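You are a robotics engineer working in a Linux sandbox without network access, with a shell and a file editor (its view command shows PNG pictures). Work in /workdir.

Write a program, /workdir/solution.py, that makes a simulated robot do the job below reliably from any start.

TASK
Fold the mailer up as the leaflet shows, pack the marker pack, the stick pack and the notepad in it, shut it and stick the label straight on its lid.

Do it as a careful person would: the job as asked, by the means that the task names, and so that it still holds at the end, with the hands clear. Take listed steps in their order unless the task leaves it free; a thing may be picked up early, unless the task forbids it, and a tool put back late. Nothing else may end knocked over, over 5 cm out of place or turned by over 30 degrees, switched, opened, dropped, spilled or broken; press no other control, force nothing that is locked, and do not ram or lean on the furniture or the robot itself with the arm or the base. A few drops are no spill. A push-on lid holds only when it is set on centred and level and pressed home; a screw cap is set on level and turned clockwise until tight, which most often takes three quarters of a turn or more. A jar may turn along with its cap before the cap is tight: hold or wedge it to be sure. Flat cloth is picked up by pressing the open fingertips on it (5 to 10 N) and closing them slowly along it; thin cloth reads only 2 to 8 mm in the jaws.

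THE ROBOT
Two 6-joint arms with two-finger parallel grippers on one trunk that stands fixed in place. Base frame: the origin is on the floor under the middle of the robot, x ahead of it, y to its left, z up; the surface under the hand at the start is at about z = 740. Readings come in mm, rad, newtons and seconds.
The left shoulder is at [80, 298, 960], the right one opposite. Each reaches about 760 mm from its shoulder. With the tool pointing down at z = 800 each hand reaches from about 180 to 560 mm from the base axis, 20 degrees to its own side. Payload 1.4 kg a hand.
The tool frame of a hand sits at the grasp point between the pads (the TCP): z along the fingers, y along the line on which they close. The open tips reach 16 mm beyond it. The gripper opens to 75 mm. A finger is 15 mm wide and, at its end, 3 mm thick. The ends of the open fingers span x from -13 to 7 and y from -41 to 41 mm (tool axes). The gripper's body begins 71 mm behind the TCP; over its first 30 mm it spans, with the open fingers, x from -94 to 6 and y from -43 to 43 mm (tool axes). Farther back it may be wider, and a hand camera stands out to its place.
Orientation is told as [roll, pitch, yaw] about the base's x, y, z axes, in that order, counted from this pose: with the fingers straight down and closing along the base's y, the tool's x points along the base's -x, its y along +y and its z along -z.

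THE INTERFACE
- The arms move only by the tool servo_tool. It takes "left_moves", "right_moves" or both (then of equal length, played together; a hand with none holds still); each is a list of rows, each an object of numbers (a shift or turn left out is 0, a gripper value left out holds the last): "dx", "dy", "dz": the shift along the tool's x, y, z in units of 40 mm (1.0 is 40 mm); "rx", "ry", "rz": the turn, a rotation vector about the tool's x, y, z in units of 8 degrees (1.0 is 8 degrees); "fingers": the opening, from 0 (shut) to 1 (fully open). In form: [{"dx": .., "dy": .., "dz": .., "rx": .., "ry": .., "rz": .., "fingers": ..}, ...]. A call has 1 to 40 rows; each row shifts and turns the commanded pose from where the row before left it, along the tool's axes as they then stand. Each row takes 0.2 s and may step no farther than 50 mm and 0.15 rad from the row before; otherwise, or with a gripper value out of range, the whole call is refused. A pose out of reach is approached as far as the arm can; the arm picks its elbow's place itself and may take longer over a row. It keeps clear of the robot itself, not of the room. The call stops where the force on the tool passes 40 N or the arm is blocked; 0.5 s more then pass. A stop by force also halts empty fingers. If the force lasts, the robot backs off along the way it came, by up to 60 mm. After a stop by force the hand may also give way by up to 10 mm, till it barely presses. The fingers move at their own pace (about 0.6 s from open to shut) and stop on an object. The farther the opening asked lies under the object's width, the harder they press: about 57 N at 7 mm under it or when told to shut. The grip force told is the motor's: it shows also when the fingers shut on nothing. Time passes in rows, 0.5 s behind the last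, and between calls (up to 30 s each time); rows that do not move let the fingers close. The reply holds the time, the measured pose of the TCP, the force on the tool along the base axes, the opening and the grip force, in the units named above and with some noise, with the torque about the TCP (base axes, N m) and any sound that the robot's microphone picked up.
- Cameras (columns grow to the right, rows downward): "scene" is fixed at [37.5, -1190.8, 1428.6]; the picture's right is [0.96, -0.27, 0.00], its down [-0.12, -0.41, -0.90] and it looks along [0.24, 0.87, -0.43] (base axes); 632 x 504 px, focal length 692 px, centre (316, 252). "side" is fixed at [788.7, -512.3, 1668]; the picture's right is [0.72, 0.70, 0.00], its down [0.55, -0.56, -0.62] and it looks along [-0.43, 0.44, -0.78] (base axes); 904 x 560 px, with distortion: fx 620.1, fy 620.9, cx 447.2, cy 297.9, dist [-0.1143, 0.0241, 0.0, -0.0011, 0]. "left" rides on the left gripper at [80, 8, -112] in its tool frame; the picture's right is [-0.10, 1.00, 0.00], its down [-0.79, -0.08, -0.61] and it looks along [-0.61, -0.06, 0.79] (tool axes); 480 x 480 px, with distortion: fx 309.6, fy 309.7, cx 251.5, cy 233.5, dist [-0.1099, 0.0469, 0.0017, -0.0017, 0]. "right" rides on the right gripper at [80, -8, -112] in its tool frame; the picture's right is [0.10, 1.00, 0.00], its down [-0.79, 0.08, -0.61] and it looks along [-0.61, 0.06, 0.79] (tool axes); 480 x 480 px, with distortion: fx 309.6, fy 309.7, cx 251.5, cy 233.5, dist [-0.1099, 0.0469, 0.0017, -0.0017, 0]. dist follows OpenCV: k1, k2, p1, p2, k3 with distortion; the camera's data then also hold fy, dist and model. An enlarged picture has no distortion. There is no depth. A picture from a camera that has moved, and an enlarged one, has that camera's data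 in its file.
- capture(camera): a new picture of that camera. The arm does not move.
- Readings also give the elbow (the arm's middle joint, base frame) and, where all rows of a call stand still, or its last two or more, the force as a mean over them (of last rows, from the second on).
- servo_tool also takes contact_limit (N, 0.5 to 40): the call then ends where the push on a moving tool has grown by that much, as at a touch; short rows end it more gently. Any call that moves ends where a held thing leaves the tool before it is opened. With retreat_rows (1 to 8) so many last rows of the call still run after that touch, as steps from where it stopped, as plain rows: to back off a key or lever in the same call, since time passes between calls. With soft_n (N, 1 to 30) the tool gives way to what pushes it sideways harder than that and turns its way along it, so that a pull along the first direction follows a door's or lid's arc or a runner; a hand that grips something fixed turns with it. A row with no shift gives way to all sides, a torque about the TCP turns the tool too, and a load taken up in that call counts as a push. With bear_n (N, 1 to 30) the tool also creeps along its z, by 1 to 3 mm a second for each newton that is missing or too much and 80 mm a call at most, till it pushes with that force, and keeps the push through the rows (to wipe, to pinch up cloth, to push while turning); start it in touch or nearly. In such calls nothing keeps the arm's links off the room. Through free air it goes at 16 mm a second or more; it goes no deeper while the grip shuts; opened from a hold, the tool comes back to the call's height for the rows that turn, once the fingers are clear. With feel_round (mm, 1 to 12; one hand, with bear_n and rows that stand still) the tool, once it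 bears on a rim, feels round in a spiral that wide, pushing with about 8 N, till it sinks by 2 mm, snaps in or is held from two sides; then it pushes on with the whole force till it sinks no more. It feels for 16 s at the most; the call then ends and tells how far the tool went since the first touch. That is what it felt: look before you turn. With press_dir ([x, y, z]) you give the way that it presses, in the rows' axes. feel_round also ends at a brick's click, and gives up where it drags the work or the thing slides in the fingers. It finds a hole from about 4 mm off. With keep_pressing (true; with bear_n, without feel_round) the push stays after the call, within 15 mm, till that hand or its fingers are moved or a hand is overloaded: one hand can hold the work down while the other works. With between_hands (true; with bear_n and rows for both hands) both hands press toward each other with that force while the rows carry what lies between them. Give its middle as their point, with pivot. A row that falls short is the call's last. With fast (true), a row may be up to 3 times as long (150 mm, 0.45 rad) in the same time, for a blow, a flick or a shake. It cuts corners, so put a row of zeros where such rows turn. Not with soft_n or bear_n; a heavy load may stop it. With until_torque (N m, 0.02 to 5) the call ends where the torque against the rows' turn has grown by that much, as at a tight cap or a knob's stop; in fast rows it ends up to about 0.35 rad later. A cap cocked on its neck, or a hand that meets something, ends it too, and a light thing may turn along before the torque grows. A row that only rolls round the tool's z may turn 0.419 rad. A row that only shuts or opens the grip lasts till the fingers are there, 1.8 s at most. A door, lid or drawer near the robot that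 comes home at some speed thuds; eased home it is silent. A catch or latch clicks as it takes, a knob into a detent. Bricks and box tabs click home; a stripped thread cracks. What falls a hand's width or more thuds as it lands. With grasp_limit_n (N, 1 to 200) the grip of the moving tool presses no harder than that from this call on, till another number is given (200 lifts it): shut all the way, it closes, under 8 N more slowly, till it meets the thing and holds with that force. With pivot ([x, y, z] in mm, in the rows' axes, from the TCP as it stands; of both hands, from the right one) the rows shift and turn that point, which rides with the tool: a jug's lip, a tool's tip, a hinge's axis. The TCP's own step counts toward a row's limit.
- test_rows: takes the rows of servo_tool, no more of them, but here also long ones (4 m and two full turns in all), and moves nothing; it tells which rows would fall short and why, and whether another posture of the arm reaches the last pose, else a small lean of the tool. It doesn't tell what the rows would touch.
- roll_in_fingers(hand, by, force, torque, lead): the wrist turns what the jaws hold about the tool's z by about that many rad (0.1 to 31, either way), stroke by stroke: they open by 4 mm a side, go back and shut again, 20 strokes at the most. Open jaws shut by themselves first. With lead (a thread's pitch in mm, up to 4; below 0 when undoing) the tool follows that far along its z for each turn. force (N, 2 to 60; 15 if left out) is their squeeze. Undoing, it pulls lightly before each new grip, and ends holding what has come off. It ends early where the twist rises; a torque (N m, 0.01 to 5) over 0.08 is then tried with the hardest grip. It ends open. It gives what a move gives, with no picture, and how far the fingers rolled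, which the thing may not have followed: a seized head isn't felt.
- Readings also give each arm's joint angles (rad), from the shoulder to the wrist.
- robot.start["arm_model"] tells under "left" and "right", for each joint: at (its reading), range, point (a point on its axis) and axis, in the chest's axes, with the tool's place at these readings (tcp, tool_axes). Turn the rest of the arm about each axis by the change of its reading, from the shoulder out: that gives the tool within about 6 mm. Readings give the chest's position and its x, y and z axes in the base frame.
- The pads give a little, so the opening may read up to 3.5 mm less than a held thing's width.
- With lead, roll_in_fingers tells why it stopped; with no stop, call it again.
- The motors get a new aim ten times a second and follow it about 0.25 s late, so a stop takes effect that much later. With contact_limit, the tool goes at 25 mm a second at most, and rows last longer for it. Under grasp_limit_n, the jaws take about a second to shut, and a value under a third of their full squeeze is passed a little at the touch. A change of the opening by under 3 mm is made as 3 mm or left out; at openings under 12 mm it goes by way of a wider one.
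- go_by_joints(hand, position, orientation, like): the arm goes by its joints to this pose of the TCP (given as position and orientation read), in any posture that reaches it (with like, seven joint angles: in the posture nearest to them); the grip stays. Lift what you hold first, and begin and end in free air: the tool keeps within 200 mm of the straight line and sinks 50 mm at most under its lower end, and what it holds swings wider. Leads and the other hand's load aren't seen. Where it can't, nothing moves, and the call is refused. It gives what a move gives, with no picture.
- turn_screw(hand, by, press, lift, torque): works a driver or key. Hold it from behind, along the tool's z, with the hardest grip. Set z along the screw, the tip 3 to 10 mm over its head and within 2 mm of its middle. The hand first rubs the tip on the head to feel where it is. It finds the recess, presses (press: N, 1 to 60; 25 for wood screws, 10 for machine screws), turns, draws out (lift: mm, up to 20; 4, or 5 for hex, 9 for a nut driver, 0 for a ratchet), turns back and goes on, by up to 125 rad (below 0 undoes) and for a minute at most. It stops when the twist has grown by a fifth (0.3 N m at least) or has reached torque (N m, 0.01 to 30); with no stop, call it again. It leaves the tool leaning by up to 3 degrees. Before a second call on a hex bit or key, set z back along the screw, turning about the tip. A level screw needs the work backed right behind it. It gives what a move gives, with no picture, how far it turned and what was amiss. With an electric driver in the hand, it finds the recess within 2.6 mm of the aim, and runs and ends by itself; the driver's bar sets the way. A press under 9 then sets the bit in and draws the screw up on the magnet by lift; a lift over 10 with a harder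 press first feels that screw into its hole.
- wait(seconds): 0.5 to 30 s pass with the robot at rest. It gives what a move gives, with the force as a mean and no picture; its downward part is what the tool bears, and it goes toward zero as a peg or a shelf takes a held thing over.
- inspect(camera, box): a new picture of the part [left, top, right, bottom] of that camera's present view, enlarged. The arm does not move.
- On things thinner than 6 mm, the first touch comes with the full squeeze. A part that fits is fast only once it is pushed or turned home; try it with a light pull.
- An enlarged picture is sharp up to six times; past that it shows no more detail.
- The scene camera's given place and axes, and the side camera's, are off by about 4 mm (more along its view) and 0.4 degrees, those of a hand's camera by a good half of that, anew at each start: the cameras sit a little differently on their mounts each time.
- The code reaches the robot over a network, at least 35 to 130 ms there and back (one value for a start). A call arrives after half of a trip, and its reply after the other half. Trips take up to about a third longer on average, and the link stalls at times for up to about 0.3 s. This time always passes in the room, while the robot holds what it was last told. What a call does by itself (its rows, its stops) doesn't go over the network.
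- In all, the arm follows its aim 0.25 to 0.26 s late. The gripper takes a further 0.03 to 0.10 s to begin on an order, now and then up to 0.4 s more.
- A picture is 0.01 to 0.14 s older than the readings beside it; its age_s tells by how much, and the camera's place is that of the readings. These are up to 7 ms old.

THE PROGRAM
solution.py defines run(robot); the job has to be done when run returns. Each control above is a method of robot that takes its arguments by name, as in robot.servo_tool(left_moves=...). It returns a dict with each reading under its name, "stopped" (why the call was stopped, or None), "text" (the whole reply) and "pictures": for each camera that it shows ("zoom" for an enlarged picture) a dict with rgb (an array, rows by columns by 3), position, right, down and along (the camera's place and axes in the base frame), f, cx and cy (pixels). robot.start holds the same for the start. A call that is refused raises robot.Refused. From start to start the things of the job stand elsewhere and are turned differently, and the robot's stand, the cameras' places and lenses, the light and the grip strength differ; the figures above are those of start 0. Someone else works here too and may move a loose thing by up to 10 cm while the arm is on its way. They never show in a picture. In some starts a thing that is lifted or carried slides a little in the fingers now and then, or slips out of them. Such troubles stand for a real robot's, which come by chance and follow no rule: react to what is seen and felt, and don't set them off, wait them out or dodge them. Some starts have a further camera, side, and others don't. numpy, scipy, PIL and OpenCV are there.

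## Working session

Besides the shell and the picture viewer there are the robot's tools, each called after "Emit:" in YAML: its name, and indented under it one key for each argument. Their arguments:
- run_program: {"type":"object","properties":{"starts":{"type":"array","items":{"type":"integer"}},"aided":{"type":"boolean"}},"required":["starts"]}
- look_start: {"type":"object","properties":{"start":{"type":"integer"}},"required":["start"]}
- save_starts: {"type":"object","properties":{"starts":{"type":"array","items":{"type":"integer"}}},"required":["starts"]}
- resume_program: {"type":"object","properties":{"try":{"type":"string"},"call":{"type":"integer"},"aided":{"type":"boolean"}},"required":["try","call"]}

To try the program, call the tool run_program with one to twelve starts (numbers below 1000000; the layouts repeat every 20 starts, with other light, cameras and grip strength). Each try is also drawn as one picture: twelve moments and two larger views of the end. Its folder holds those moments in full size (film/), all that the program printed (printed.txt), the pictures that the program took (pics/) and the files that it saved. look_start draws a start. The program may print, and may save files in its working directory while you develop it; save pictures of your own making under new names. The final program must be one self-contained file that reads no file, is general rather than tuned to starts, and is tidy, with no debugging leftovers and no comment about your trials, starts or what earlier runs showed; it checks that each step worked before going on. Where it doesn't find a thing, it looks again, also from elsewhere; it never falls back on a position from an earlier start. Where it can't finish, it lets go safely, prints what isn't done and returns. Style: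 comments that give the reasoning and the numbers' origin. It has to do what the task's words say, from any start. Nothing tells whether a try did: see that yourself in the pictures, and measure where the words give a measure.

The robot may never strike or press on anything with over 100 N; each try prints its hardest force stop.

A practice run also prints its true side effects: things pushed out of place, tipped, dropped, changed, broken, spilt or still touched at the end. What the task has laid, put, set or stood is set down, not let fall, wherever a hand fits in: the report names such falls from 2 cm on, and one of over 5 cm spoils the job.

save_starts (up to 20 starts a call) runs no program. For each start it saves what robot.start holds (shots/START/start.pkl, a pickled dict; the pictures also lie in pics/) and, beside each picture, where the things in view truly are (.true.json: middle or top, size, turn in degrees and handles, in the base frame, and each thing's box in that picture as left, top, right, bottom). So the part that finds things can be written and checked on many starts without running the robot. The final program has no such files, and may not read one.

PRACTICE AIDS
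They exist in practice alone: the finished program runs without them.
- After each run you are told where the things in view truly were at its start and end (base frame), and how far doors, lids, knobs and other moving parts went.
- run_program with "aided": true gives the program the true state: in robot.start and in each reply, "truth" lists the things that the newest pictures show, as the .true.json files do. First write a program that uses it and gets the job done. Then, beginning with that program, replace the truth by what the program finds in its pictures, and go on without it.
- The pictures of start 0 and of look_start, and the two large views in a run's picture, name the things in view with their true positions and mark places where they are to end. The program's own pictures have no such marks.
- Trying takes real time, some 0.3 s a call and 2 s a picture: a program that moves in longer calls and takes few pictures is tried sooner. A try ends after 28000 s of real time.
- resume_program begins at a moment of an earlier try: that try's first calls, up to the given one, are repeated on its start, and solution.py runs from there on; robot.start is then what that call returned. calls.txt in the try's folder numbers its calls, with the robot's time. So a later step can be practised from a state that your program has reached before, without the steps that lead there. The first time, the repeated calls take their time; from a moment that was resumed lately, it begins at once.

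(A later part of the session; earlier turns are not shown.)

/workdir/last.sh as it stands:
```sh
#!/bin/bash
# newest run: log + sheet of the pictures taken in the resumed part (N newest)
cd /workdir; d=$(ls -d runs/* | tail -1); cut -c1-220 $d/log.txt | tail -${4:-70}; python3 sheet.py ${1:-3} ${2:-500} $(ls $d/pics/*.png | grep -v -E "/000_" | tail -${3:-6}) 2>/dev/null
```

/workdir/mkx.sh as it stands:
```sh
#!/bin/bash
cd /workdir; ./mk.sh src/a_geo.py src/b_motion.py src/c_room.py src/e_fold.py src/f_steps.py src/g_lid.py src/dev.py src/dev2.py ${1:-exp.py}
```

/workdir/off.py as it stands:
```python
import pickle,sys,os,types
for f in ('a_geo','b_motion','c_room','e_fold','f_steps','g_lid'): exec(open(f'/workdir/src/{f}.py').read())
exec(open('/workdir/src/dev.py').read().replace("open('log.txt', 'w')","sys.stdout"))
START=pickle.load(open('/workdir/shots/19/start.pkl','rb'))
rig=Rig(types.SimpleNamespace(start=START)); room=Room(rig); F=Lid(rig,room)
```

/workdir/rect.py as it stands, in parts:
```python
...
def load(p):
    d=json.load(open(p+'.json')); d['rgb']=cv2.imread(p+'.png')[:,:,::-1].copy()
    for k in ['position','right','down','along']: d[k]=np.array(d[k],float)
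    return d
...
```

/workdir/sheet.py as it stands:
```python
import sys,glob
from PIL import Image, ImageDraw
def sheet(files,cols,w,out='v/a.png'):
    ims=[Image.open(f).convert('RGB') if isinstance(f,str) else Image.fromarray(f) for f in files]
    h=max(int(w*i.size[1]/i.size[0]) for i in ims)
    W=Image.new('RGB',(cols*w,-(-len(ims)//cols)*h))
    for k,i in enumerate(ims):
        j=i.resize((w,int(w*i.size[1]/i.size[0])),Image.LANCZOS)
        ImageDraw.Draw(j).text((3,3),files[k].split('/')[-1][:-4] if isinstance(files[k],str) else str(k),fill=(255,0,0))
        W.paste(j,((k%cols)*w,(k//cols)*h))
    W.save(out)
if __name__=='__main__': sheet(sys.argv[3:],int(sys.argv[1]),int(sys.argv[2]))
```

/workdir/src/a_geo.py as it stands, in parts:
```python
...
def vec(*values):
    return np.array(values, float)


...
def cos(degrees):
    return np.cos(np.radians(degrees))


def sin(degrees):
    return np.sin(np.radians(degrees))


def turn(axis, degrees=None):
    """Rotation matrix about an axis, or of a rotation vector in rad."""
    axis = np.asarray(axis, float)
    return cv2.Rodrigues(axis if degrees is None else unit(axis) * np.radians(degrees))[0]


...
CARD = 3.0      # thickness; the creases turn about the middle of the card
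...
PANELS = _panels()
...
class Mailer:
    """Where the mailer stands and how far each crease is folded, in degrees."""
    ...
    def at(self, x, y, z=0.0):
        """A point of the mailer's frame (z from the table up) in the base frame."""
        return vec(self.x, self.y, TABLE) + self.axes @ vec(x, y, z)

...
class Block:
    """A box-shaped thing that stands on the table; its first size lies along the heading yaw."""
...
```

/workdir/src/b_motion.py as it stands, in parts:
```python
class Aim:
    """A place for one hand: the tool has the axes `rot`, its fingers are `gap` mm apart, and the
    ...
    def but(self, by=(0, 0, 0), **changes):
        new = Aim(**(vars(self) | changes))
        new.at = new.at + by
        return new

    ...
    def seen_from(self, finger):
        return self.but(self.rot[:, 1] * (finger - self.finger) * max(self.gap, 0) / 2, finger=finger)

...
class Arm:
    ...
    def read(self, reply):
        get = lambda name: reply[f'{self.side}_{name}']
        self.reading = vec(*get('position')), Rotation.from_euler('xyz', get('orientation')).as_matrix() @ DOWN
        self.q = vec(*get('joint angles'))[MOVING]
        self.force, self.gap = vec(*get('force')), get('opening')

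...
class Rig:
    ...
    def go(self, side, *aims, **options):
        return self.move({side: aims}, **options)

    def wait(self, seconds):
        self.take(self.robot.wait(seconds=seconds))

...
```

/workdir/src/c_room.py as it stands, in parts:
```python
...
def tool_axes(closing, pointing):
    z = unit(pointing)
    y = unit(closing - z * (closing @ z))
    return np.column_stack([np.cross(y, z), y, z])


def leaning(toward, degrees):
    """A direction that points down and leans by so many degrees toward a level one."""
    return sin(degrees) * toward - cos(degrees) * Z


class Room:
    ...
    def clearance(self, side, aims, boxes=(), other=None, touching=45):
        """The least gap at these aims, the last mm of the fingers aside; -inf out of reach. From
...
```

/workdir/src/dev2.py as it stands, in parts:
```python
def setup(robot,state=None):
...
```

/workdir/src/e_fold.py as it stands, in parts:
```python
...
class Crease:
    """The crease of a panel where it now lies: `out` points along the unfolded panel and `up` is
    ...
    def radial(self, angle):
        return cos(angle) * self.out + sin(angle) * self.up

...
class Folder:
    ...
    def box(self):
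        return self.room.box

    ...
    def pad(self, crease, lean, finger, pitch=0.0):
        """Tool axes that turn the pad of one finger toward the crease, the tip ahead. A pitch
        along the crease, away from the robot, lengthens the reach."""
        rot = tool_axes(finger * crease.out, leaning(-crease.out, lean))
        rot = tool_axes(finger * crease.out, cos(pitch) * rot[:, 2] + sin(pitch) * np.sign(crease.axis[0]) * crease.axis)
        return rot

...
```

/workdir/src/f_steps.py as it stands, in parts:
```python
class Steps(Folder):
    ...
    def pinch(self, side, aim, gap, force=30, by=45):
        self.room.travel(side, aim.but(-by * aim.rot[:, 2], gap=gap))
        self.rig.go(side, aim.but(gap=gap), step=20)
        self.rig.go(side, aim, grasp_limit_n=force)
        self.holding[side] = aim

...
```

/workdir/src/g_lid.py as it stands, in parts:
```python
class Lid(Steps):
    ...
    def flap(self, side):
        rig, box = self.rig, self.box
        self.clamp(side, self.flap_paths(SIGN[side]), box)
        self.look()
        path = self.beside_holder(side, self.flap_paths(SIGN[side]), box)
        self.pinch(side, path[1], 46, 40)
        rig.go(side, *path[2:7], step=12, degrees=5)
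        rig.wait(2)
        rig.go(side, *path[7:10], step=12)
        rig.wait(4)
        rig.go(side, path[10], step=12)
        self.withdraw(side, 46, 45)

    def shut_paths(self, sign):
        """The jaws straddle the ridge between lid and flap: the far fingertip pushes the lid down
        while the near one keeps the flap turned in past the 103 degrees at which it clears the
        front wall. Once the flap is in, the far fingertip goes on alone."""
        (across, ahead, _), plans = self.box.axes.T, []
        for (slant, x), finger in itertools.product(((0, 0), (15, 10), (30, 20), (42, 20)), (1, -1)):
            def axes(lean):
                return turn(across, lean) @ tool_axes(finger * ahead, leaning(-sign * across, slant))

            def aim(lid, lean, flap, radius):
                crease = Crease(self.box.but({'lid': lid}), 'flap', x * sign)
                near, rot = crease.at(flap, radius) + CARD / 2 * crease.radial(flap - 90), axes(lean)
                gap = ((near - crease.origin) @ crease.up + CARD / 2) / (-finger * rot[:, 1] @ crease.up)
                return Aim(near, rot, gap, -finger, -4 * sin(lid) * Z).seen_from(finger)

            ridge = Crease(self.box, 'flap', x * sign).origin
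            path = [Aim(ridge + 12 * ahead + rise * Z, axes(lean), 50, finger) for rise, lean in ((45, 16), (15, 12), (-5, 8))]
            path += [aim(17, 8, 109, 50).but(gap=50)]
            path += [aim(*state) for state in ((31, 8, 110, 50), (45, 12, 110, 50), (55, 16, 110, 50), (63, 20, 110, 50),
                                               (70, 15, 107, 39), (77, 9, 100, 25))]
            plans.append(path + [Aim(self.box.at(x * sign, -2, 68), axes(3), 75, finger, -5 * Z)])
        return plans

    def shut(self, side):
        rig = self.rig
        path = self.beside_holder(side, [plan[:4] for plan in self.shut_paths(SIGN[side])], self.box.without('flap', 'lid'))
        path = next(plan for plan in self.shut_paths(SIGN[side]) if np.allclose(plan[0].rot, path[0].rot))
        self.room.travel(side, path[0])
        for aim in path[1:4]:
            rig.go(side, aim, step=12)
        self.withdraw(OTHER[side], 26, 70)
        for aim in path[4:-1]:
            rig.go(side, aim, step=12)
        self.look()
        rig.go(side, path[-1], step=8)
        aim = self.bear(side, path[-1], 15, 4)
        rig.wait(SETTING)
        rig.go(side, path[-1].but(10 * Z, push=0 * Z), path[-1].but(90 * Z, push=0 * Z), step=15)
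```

```bash
cd /workdir; ./last.sh 4 400 8 90 | grep -v "snap > $" | cut -c1-140
```

```text
#340  l(-81,-66,76) e(-1,-2,-1) F(0,-4,1) o26    > at=(398,47,-80,0) front=91 back=89 lid=-1 flap=1 frontE+=90 backE+=90 outer+=90 top+=91 i
#341  l(-47,-64,45) e(-1,0,-2) F(-2,-2,2) o26    > 
#342  l(-45,-63,47) e(1,4,0) F(-1,-2,1) o3    > at=(401,47,-80,0)
#343  l(-46,-63,46) e(0,4,-1) F(0,-1,2) o3    > 
#344  l(-46,-64,45) e(0,4,-2) F(-1,-1,6) o3    > 
#345  l(-48,-64,44) e(-1,3,-2) F(-1,1,14) o3    > 
best [8] room 16
#348  r(43,56,250) e(-1,1,-4) F(1,-4,-1) o45    > 
#349  r(14,68,217) e(-1,1,-5) F(2,-5,-2) o45    > 
#350  r(14,64,216) e(-2,-2,-6) F(-1,4,5) o2    > at=(402,48,-80,0) back=88 lid=-2 flap=24
#351  r(16,106,177) e(-3,1,6) F(1,-6,4) o2    > at=(404,50,-79,0) back=85 lid=-23 flap=114
#353  r(16,2,191) e(-1,0,0) F(-4,4,-1) o2    > at=(404,50,-79,1) back=91 lid=15 flap=67
#355  r(15,28,193) e(-2,-1,-2) F(2,-3,3) o2    > at=(404,49,-79,0) front=90 lid=4 flap=78
#356  r(16,29,190) e(-1,0,-5) F(0,-2,2) o46    > lid=2 flap=64
#357  r(44,-6,195) e(-1,0,-3) F(-2,2,-2) o46    > lid=3
=== saved l at call 359: [404,49,-79] front=90 back=91 lid=3 flap=64 frontE+=90 backE+=90 outer+=90 top+=91 inner+=88 wing+=93 frontE-=90 ba
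best [5] room 43
#360  r(21,67,233) e(1,0,-3) F(2,-6,-2) o49    > front=91
#361  r(20,65,204) e(0,-3,-2) F(1,-3,2) o49    > flap=90
#362  r(19,64,185) e(-1,-4,-1) F(3,-6,2) o49    > lid=5 flap=113
#363  r(18,32,162) e(-2,-1,-2) F(-2,4,4) o49    > lid=16 flap=118
#364  l(-47,-66,45) e(-1,4,-1) F(0,1,2) o26    > 
#365  l(-98,-68,94) e(0,1,1) F(1,0,-3) o26    > 
#366  r(18,24,142) e(-2,5,1) F(-1,5,5) o53    > lid=25 flap=123
#367  r(18,18,125) e(-2,9,5) F(-1,3,6) o58    > lid=34 flap=122 wing-=87
#368  r(18,16,112) e(-2,8,6) F(-1,1,6) o64    > lid=43 flap=119 wing-=88
#369  r(18,15,102) e(-2,7,7) F(1,-1,8) o66    > lid=49
#370  r(18,24,94) e(-3,15,8) F(0,0,8) o70    > at=(404,50,-79,0) lid=48 flap=122
#371  r(18,30,90) e(-3,20,11) F(2,-2,11) o72    > lid=45 flap=125
#374  r(17,32,85) e(-4,35,17) F(3,0,17) o75    > lid=46
#375  r(18,31,84) e(-3,33,14) F(2,4,14) o75    > 
#376  r(19,30,83) e(-2,32,12) F(0,3,14) o75    > 
#377  r(19,30,83) e(-2,32,12) F(0,2,15) o75    > 
#378  r(19,30,83) e(-2,32,12) F(-1,3,15) o75    > 
#380  r(1,21,153) e(0,-4,-5) F(0,0,-4) o75    > at=(381,27,-84,16) back=90 lid=12 flap=114 inner-=93 wing-=86
#382 snap > at=(381,26,-84,16)
#384 snap > at=(380,25,-85,16) back=89 flap=113
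=== saved m at call 385: [380,25,-85 t16] front=91 back=89 lid=12 flap=113 frontE+=90 backE+=90 outer+=90 top+=91 inner+=88 wing+=93 frontE-
```

```bash
cd /workdir; python3 - <<'EOF'
s=open('src/g_lid.py').read()
a=s.index("    def shut_paths")
s=s[:a]+'''    def shut_paths(self, sign, gap=46):
        """The jaws straddle the ridge between lid and flap: the far fingertip pushes the lid down
        while the near one keeps the flap turned in past the 103 degrees at which it clears the
        front wall. Once the flap is in, the near finger swings out and the far one goes on alone."""
        (across, ahead, _), plans = self.box.axes.T, []
        for (slant, x), finger in itertools.product(((0, 0), (15, 10), (30, 20), (42, 20)), (1, -1)):
            def axes(lean):
                return turn(across, lean) @ tool_axes(finger * ahead, leaning(-sign * across, slant))

            def aim(lid, lean, flap=106):
                crease = Crease(self.box.but({'lid': lid}), 'flap', x * sign)
                near = crease.at(flap, (gap * cos(lid - lean) - CARD) / sin(flap)) + CARD / 2 * crease.radial(flap - 90)
                return Aim(near, axes(lean), gap, -finger, -4 * sin(lid) * Z).seen_from(finger)

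            ridge = Crease(self.box, 'flap', x * sign).origin
            path = [Aim(ridge + 11 * ahead + rise * Z, axes(lean), gap, finger) for rise, lean in ((45, 16), (15, 12), (-3, 8))]
            path += [aim(*state) for state in ((17, 5), (31, 9), (45, 20), (58, 33), (66, 40), (74, 42))]
            path += [Aim(self.box.at(x * sign, y, z), axes(lean), opening, finger, -5 * Z - 1.5 * ahead)
                     for y, z, lean, opening in ((-22, 87, 18, gap), (-26, 78, 8, 64), (-28, 68, 5, 68))]
            plans.append(path)
        return plans

'''+s[s.index("    def shut(self"):]
s=s.replace("""        for aim in path[4:-1]:
            rig.go(side, aim, step=12)
        self.look()
""","""        for aim in path[4:-1]:
            rig.go(side, aim, step=12)
""")
s=s.replace("self.pinch(side, path[1], 46, 40)","self.pinch(side, path[1], 46, 40)")
open('src/g_lid.py','w').write(s)
EOF
cat > exp.py <<'EOF'
def run(robot):
    rig,room,F,look,save=setup(robot,'073_start19/state_l'); T=rig.robot.box; L,R='left','right'
    for n in ('marker pack','stick pack','notepad'): F.packed.add(n)
    look()
    F.shut(R); F.look(); rig.wait(20); F.look(); save('m')
EOF
./mkx.sh
```

```text
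built
```

Emit:
resume_program:
  try: "073_start19"
  call: 359
  aided: true

```text
start 19: the program ran to its end; ended at 726 s after 25 calls; force stops 0; side effects: none; picture: runs/074_start19/film.png
truly, at the start (base frame, mm): mailer middle [441.0, 41.0, 741.0], turned -94.0 degrees; marker pack middle [404.0, 420.0, 750.0], turned 45.0 degrees; mailer inside top [445.0, 41.0, 743.0], turned -94.0 degrees; stick pack middle [544.0, 448.0, 750.0], turned 0.0 degrees; notepad middle [583.0, 337.0, 749.0], turned 23.0 degrees; label middle [503.0, -336.0, 815.0], turned -74.0 degrees; mailer right front ear middle [337.0, -81.0, 741.0], turned to -0.0 degrees (shut 90.0, open 0.0); mailer front wall middle [345.0, 48.0, 741.0], turned to 0.0 degrees (shut 90.0, open 0.0); mailer right outer wall middle [432.0, -95.0, 741.0], turned to 0.0 degrees (shut 90.0, open 0.0); mailer right wall top middle [429.0, -131.0, 741.0], turned to 0.0 degrees (shut 90.0, open 0.0); mailer right inner wall middle [427.0, -166.0, 741.0], turned to 0.0 degrees (shut 90.0, open 0.0); mailer left front ear middle [355.0, 176.0, 741.0], turned to -0.0 degrees (shut 90.0, open 0.0); mailer right back ear middle [527.0, -94.0, 741.0], turned to 0.0 degrees (shut 90.0, open 0.0); mailer back wall middle [538.0, 34.0, 741.0], turned to -0.0 degrees (shut 90.0, open 0.0); mailer left outer wall middle [451.0, 177.0, 741.0], turned to 0.0 degrees (shut 90.0, open 0.0); mailer left wall top middle [453.0, 212.0, 741.0], turned to 0.0 degrees (shut 90.0, open 0.0)
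truly, at the end (base frame, mm): mailer middle [393.0, 40.0, 741.0], turned -82.0 degrees; notepad middle [387.0, 49.0, 773.0], turned -86.0 degrees; label middle [503.0, -336.0, 815.0], turned -74.0 degrees; mailer left wall top middle [379.0, 139.0, 807.0], turned to 86.5 degrees (shut 90.0, open 0.0); mailer left lid wing middle [381.0, 131.0, 780.0], turned to 89.1 degrees (shut 90.0, open 0.0); mailer left outer wall middle [379.0, 142.0, 774.0], turned to 89.6 degrees (shut 90.0, open 0.0); mailer left inner wall middle [380.0, 135.0, 775.0], turned to 92.9 degrees (shut 90.0, open 0.0); mailer lid middle [393.0, 40.0, 804.0], turned to 91.1 degrees (shut 90.0, open 0.0); mailer right wall top middle [407.0, -60.0, 806.0], turned to 90.6 degrees (shut 90.0, open 0.0); mailer front wall middle [329.0, 31.0, 774.0], turned to 89.3 degrees (shut 90.0, open 0.0); mailer tuck flap middle [332.0, 31.0, 773.0], turned to 88.5 degrees (shut 90.0, open 0.0); mailer right lid wing middle [406.0, -50.0, 780.0], turned to 93.0 degrees (shut 90.0, open 0.0); mailer right front ear middle [371.0, -64.0, 773.0], turned to 89.6 degrees (shut 90.0, open 0.0); mailer right inner wall middle [406.0, -56.0, 774.0], turned to 88.8 degrees (shut 90.0, open 0.0); mailer right outer wall middle [407.0, -63.0, 774.0], turned to 89.6 degrees (shut 90.0, open 0.0); mailer right back ear middle [441.0, -55.0, 772.0], turned to 89.6 degrees (shut 90.0, open 0.0)
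truly, parts that move: mailer right front ear turns from 90 (shut) to 0 (open) degrees: -0 at the start, -0 to 89.6 on the way, 89.6 at the end; mailer front wall turns from 90 (shut) to 0 (open) degrees: 0 at the start, 0 to 91.2 on the way, 89.3 at the end; mailer right outer wall turns from 90 (shut) to 0 (open) degrees: 0 at the start, 0 to 89.6 on the way, 89.6 at the end; mailer right wall top turns from 90 (shut) to 0 (open) degrees: 0 at the start, 0 to 91.1 on the way, 90.6 at the end; mailer right inner wall turns from 90 (shut) to 0 (open) degrees: 0 at the start, 0 to 88.8 on the way, 88.8 at the end; mailer left front ear turns from 90 (shut) to 0 (open) degrees: -0 at the start, -0 to 89.6 on the way, 89.6 at the end; mailer right back ear turns from 90 (shut) to 0 (open) degrees: 0 at the start, 0 to 89.6 on the way, 89.6 at the end; mailer back wall turns from 90 (shut) to 0 (open) degrees: -0 at the start, -0 to 91.2 on the way, 91.2 at the end
```

```bash
cd /workdir; ./last.sh 4 400 8 90 | grep -v "snap > $" | cut -c1-140
```

```text
best [5] room 46
#360  r(20,66,232) e(0,0,-4) F(2,-6,-2) o46    > at=(404,49,-79,0) front=91 back=91 lid=3 flap=64 frontE+=90 backE+=90 outer+=90 top+=91 inn
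#361  r(20,64,203) e(0,-3,-3) F(2,-6,2) o46    > flap=91
#362  r(20,63,187) e(0,-3,-1) F(4,-7,2) o46    > back=90 lid=5 flap=111
#363  r(18,31,164) e(-2,-2,-2) F(0,5,4) o46    > back=91 lid=16 flap=114
#364  l(-47,-67,44) e(-1,3,-2) F(1,1,-1) o26    > 
#365  l(-98,-66,94) e(0,3,1) F(0,0,-3) o26    > 
#366  r(19,13,148) e(-1,-1,-2) F(-1,4,4) o46    > lid=31 wing-=86
#367  r(20,-9,128) e(1,-7,-7) F(-2,2,3) o46    > at=(403,47,-79,0) lid=50 flap=107 wing-=88
#368  r(19,-24,111) e(4,-8,-6) F(0,-2,4) o46    > at=(403,44,-79,0) lid=62 flap=105
#369  r(18,-30,97) e(3,-7,-9) F(2,-3,6) o45    > at=(405,44,-79,0) lid=71 flap=103 inner-=93 wing-=89
#370  r(17,-29,96) e(1,2,4) F(2,-3,12) o45    > at=(411,47,-79,0) lid=72 flap=108 inner+=89 top-=86
#371  r(17,-29,83) e(1,-3,-4) F(0,0,5) o46    > at=(409,46,-80,0) front=89 lid=80 flap=98
#372  r(18,-20,71) e(4,-6,-7) F(1,-2,3) o64    > at=(394,40,-82,0) lid=89 flap=91
#373  r(19,-22,66) e(5,-8,-2) F(4,-4,14) o67    > at=(393,40,-82,0) lid=91 flap=88
#374  r(20,-22,66) e(6,-7,-4) F(-1,0,14) o67    > 
#375  r(21,-24,65) e(6,-9,-5) F(1,-1,12) o67    > 
#376  r(21,-24,65) e(7,-9,-5) F(1,-1,15) o67    > 
#377  r(21,-24,65) e(7,-9,-5) F(1,0,14) o67    > 
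#379  r(15,-18,155) e(1,-3,-3) F(0,0,-2) o67    > 
=== saved m at call 384: [393,40,-82] front=89 back=91 lid=91 flap=88 frontE+=90 backE+=90 outer+=90 top+=91 inner+=89 wing+=93 frontE-=90 b
```

```bash
cd /workdir
python3 - <<'EOF'
s=open('src/g_lid.py').read()
s=s.replace("def aim(lid, lean, flap=106)","def aim(lid, lean, flap=112)").replace("-finger, -4 * sin(lid) * Z)","-finger, -2.5 * sin(lid) * Z)").replace("(66, 40), (74, 42))","(66, 40), (72, 38))")
open('src/g_lid.py','w').write(s)
EOF
ls runs | head -30; ls pics | head; grep -l . runs/00[1-6]*/calls.txt | head -3; python3 - <<'EOF'
import json,glob
for n in range(20):
    d={}
    for f in glob.glob(f'/workdir/shots/{n}/**/*.true.json',recursive=True):
        j=json.load(open(f)); j=j if isinstance(j,list) else j.get('things',j)
        for t in j: d[t['name']]=t
    l=d.get('label'); m=d.get('mailer')
    print(n,l and (l['centre'],l['yaw']),m and (m['centre'][:2],m['yaw']))
print(d['label'], d.get('label feeder'))
EOF
```

```text
002_start8
003_start3
004_start18
005_start18
006_start18
008_start19
009_start19
010_start19
011_start19
012_start19
013_start19
014_start19
015_start19
016_start19
017_start19
018_start19
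019_start19
020_start19
021_start19
022_start19
023_start19
024_start19
025_start19
026_start19
027_start19
028_start19
029_start19
030_start19
031_start19
032_start19
runs/002_start8/calls.txt
runs/003_start3/calls.txt
runs/004_start18/calls.txt
0 ([359.0, -420.0, 815.0], -77.0) ([355.0, 52.0], -175.0)
1 ([256.0, -389.0, 815.0], -79.0) ([437.0, -112.0], 2.0)
2 ([478.0, -359.0, 815.0], -59.0) ([383.0, 50.0], -91.0)
3 ([405.0, -472.0, 815.0], -52.0) ([466.0, -85.0], -114.0)
4 ([385.0, -205.0, 815.0], -102.0) ([413.0, 218.0], -141.0)
5 ([489.0, -236.0, 815.0], -95.0) ([448.0, 91.0], -113.0)
6 ([268.0, -364.0, 815.0], -70.0) ([293.0, 50.0], -97.0)
7 ([395.0, -347.0, 815.0], -77.0) ([353.0, 88.0], -124.0)
8 ([398.0, -379.0, 815.0], -84.0) ([386.0, -13.0], -112.0)
9 ([458.0, -408.0, 815.0], -78.0) ([457.0, -36.0], 125.0)
10 ([529.0, -198.0, 815.0], -88.0) ([316.0, 62.0], -89.0)
11 ([284.0, -310.0, 815.0], -97.0) ([345.0, 61.0], -98.0)
12 ([352.0, -286.0, 815.0], -63.0) ([433.0, 134.0], 136.0)
13 ([515.0, -412.0, 815.0], -113.0) ([494.0, -181.0], -3.0)
14 ([639.0, -242.0, 815.0], -122.0) ([448.0, 75.0], -79.0)
15 ([581.0, -488.0, 815.0], -82.0) ([434.0, -78.0], -92.0)
16 ([419.0, -369.0, 815.0], -82.0) ([456.0, 111.0], -111.0)
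17 ([289.0, -285.0, 815.0], -99.0) ([371.0, 85.0], -163.0)
18 ([462.0, -426.0, 815.0], -115.0) ([407.0, -6.0], -97.0)
19 ([503.0, -336.0, 815.0], -74.0) ([441.0, 41.0], -94.0)
{'name': 'label', 'centre': [503.0, -336.0, 815.0], 'size': [60.0, 85.0, 0.0], 'yaw': -74.0, 'tilt': 0, 'foot_top_z': [814.0, 816.0]} None
```

```bash
cd /workdir; ls runs/002_start8/pics runs/003_start3/pics runs/004_start18/pics | head -70; cat rect.py | head -40
```

```text
runs/002_start8/pics:
000_left.json
000_left.png
000_right.json
000_right.png
000_scene.json
000_scene.png
000_side.json
000_side.png
001_zoom.json
001_zoom.png
002_zoom.json
002_zoom.png
003_zoom.json
003_zoom.png
004_zoom.json
004_zoom.png
005_zoom.json
005_zoom.png
006_zoom.json
006_zoom.png

runs/003_start3/pics:
000_left.json
000_left.png
000_right.json
000_right.png
000_scene.json
000_scene.png
000_side.json
000_side.png
001_zoom.json
001_zoom.png
002_zoom.json
002_zoom.png
003_zoom.json
003_zoom.png
004_zoom.json
004_zoom.png
005_zoom.json
005_zoom.png
006_zoom.json
006_zoom.png
007_zoom.json
007_zoom.png

runs/004_start18/pics:
000_left.json
000_left.png
000_right.json
000_right.png
000_scene.json
000_scene.png
000_side.json
000_side.png
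007_left.json
007_left.png
009_left.json
009_left.png
011_left.json
011_left.png
013_left.json
013_left.png
016_left.json
016_left.png
018_left.json
018_left.png
020_left.json
020_left.png
023_left.json
import json, numpy as np, cv2
def load(p):
    d=json.load(open(p+'.json')); d['rgb']=cv2.imread(p+'.png')[:,:,::-1].copy()
    for k in ['position','right','down','along']: d[k]=np.array(d[k],float)
    return d
def proj(c,P):
    Q=(P-c['position'])@np.array([c['right'],c['down'],c['along']]).T
    x=Q[...,0]/Q[...,2]; y=Q[...,1]/Q[...,2]
    if 'dist' in c:
        k1,k2,p1,p2,k3=c['dist']; r2=x*x+y*y; g=1+k1*r2+k2*r2*r2+k3*r2**3
        x,y=x*g+2*p1*x*y+p2*(r2+2*x*x), y*g+p1*(r2+2*y*y)+2*p2*x*y
    return np.stack([c['f']*x+c['cx'],c.get('fy',c['f'])*y+c['cy']],-1)
def rectify(c,cen,yaw,xr,yr,s,z=743):
    xs=np.arange(xr[0],xr[1],1/s); ys=np.arange(yr[1],yr[0],-1/s)
    X,Y=np.meshgrid(xs,ys); a=np.radians(yaw)
    P=np.stack([cen[0]+X*np.cos(a)-Y*np.sin(a),cen[1]+X*np.sin(a)+Y*np.cos(a),np.full_like(X,z)],-1)
    uv=proj(c,P).astype(np.float32)
    return cv2.remap(c['rgb'],uv[...,0],uv[...,1],cv2.INTER_CUBIC)
```

```bash
cd /workdir; python3 sheet.py 4 380 runs/002_start8/pics/00*zoom.png runs/003_start3/pics/00[1-6]*zoom.png
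```

```text
(no output)
```

View /workdir/v/a.png

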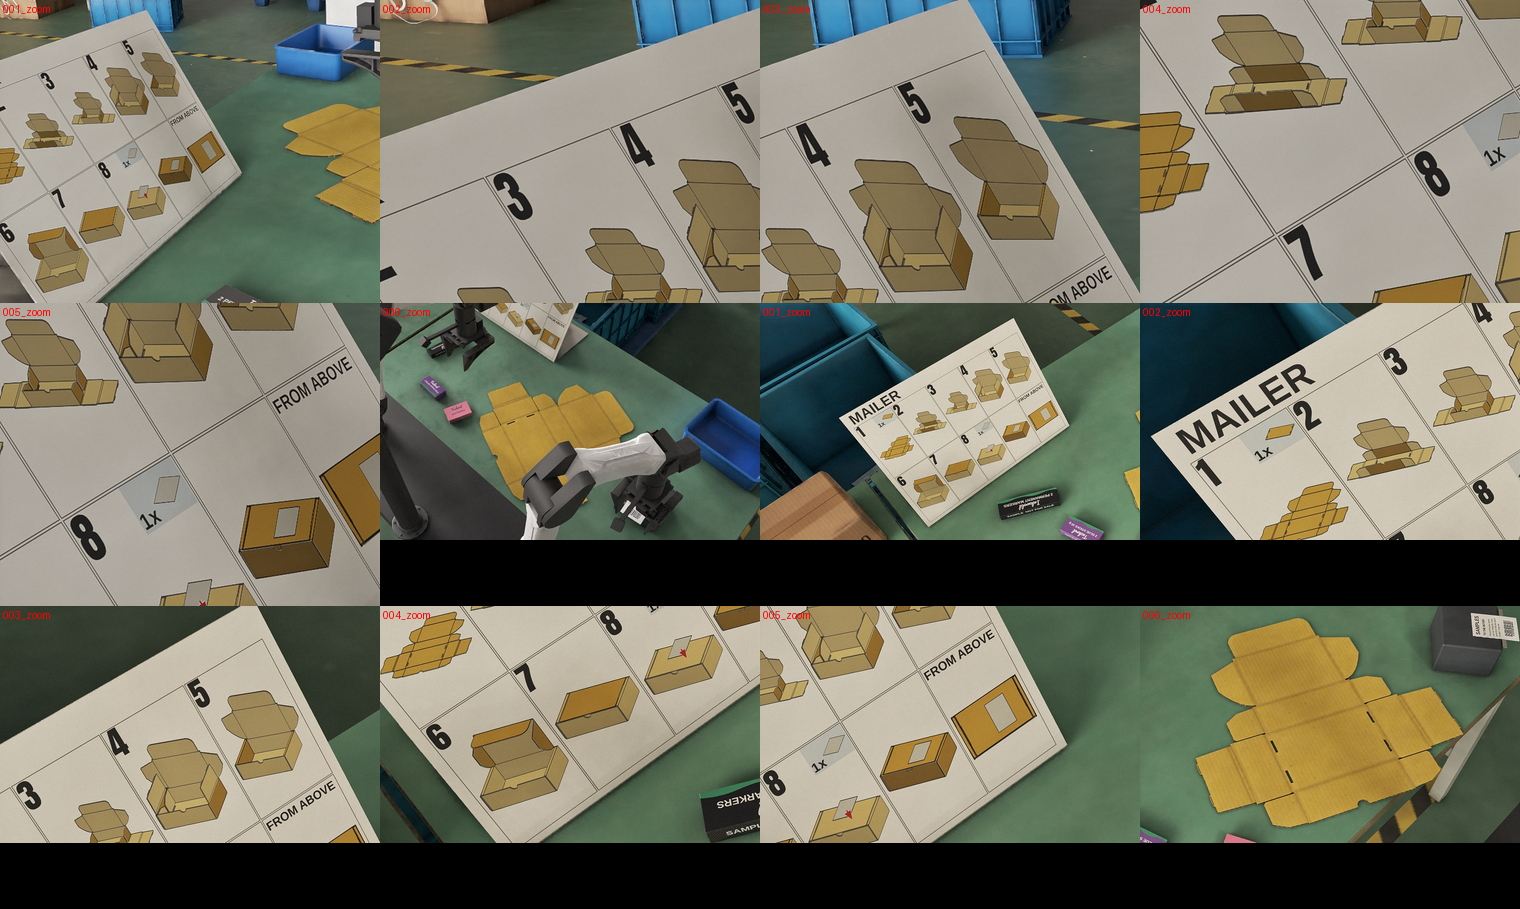

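```bash
cd /workdir; python3 - <<'EOF'
import cv2,numpy as np
ims=[]
for p in ('runs/003_start3/pics/005_zoom.png','runs/002_start8/pics/001_zoom.png'):
    im=cv2.imread(p); print(im.shape); h,w=im.shape[:2]
    c={'3':(0.62,0.46,0.16),'8':(0.54,0.51,0.075)}[p[14]]
    x,y,r=int(c[0]*w),int(c[1]*h),int(c[2]*w)
    ims.append(cv2.resize(im[y-r:y+r,x-r:x+r],(600,600),interpolation=cv2.INTER_CUBIC))
cv2.imwrite('v/a.png',np.hstack(ims))
EOF
```

```text
(564, 904, 3)
(504, 632, 3)
```

View /workdir/v/a.png

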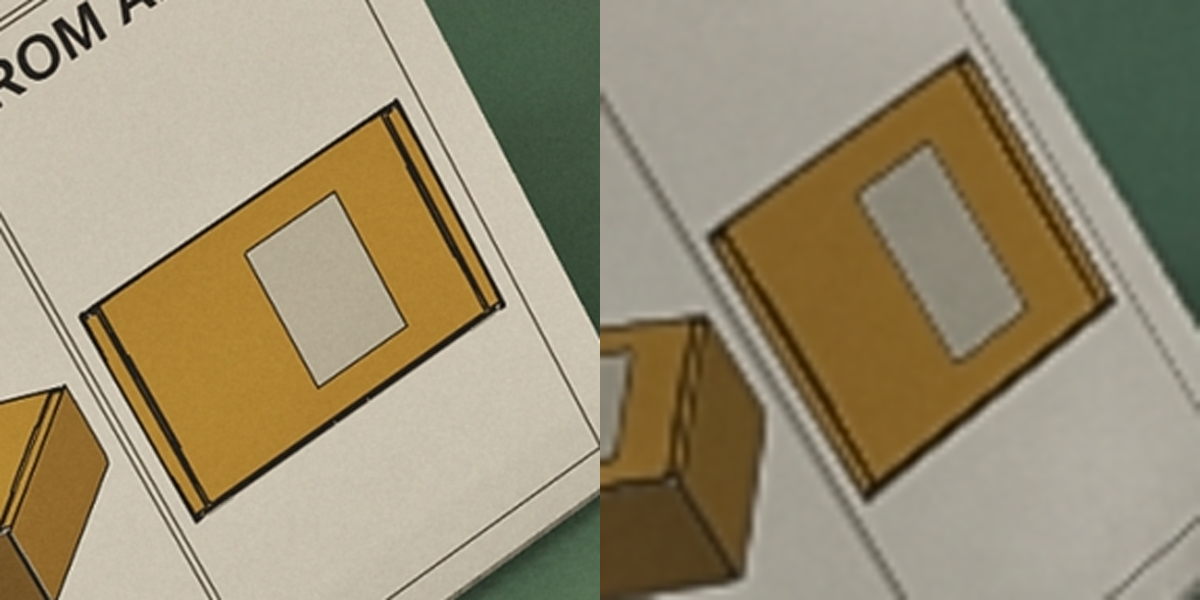

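```bash
cd /workdir
cat > lays.py <<'EOF'
import json,glob
def truth(n):
    d={}
    for f in glob.glob(f'/workdir/shots/{n}/**/*.true.json',recursive=True):
        j=json.load(open(f)); j=j if isinstance(j,list) else j.get('things',j)
        for t in j: d[t['name']]=t
    return d
EOF
cat > t1.py <<'EOF'
from off import *
from lays import truth
folds={k:90 for k in PANELS if k!='base'}
for n in (1,6,11,17,12,0,4,7,3,10,14,15,19):
    l=truth(n)['label']; lab=Block(*l['centre'][:2],l['yaw'],(60,85,75))
    room.box=Mailer(385,{4:140,12:70,17:60}.get(n,45),-90,folds)
    room.things={'feeder':Block(*lab.at(0,40.5)[:2],lab.yaw,(120,118,75))}
    out=[]
    for side in ('right','left'):
      for pitch in (80,65,50,35):
        row=''
        for al in range(-90,91,15):
            d=lab.axes@vec(sin(al),cos(al),0); best=-99
            for f in (1,-1):
                rot=tool_axes(f*Z,leaning(d,pitch)); 
                a=Aim(lab.at(-20*np.clip(al/45,-1,1),-30,75),rot,24)
                best=max(best,room.clearance(side,[a.but(-35*d),a,a.but(50*Z)],[room.box],touching=20))
            row+='#' if best>8 else '+' if best>0 else '-' if best>-99 else '.'
        out.append(row)
    print('%2d'%n,' '.join(out[:4]),'  L',' '.join(out[4:]))
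EOF
python3 t1.py
```

```text
 1 ....#---..--- ...##--...--- .#+##--....-- +++#+---..---   L .........---- ..........--- ..........--- .............
 6 .....---..--- ...##---...-- .#+##---...-- +++#+---..---   L .........---- ..........--- ...........-- ...........-.
11 ..---...---#. +----...---#+ -----...----- +----..----++   L .......-----+ .......-----+ ........---#+ .........--#+
17 +---...---... ----...----#. ----...-----+ +----.-----++   L .......-----+ .......-----+ .......----#+ ........---#+
12 ....##....--- ..-##--...--- .-+##++..-+-- +++#######+++   L .........---- .........---- ..........-++ ...........#+
 0 .....##....-- ...###--..--- ..+#####..+-- .++#######+++   L .........---+ ..........-++ ............. .............
 4 --.....##.... ---...-###... --+#.#####+.. +++#######++.   L .....---#+-++ ......-+####- ......######- .......####++
 7 ....##....--. ..-###-..+--- .-+####..#+-- +++#######+++   L ........-+-#+ .........#+#+ ..........+#+ .............
 3 ......###.... ......####..- .....#######+ ....########+   L ............. ............. ............. .............
10 .--+....+-... .--#####++-.. --+#######+.. +++#######+..   L ......###+--- .......###++- ........####. ........####.
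14 -#-+####..... --######..... --######..... ++#####......   L .....#+++#... .....####.... ............. .............
15 ....###..+##- ....#######-- ....######+-- ....######+++   L ............. ............. ............. .............
19 ....##....--. ...#######--- ..+#######+-- ..+#######+++   L ........#+##+ .........###+ ............. .............
```

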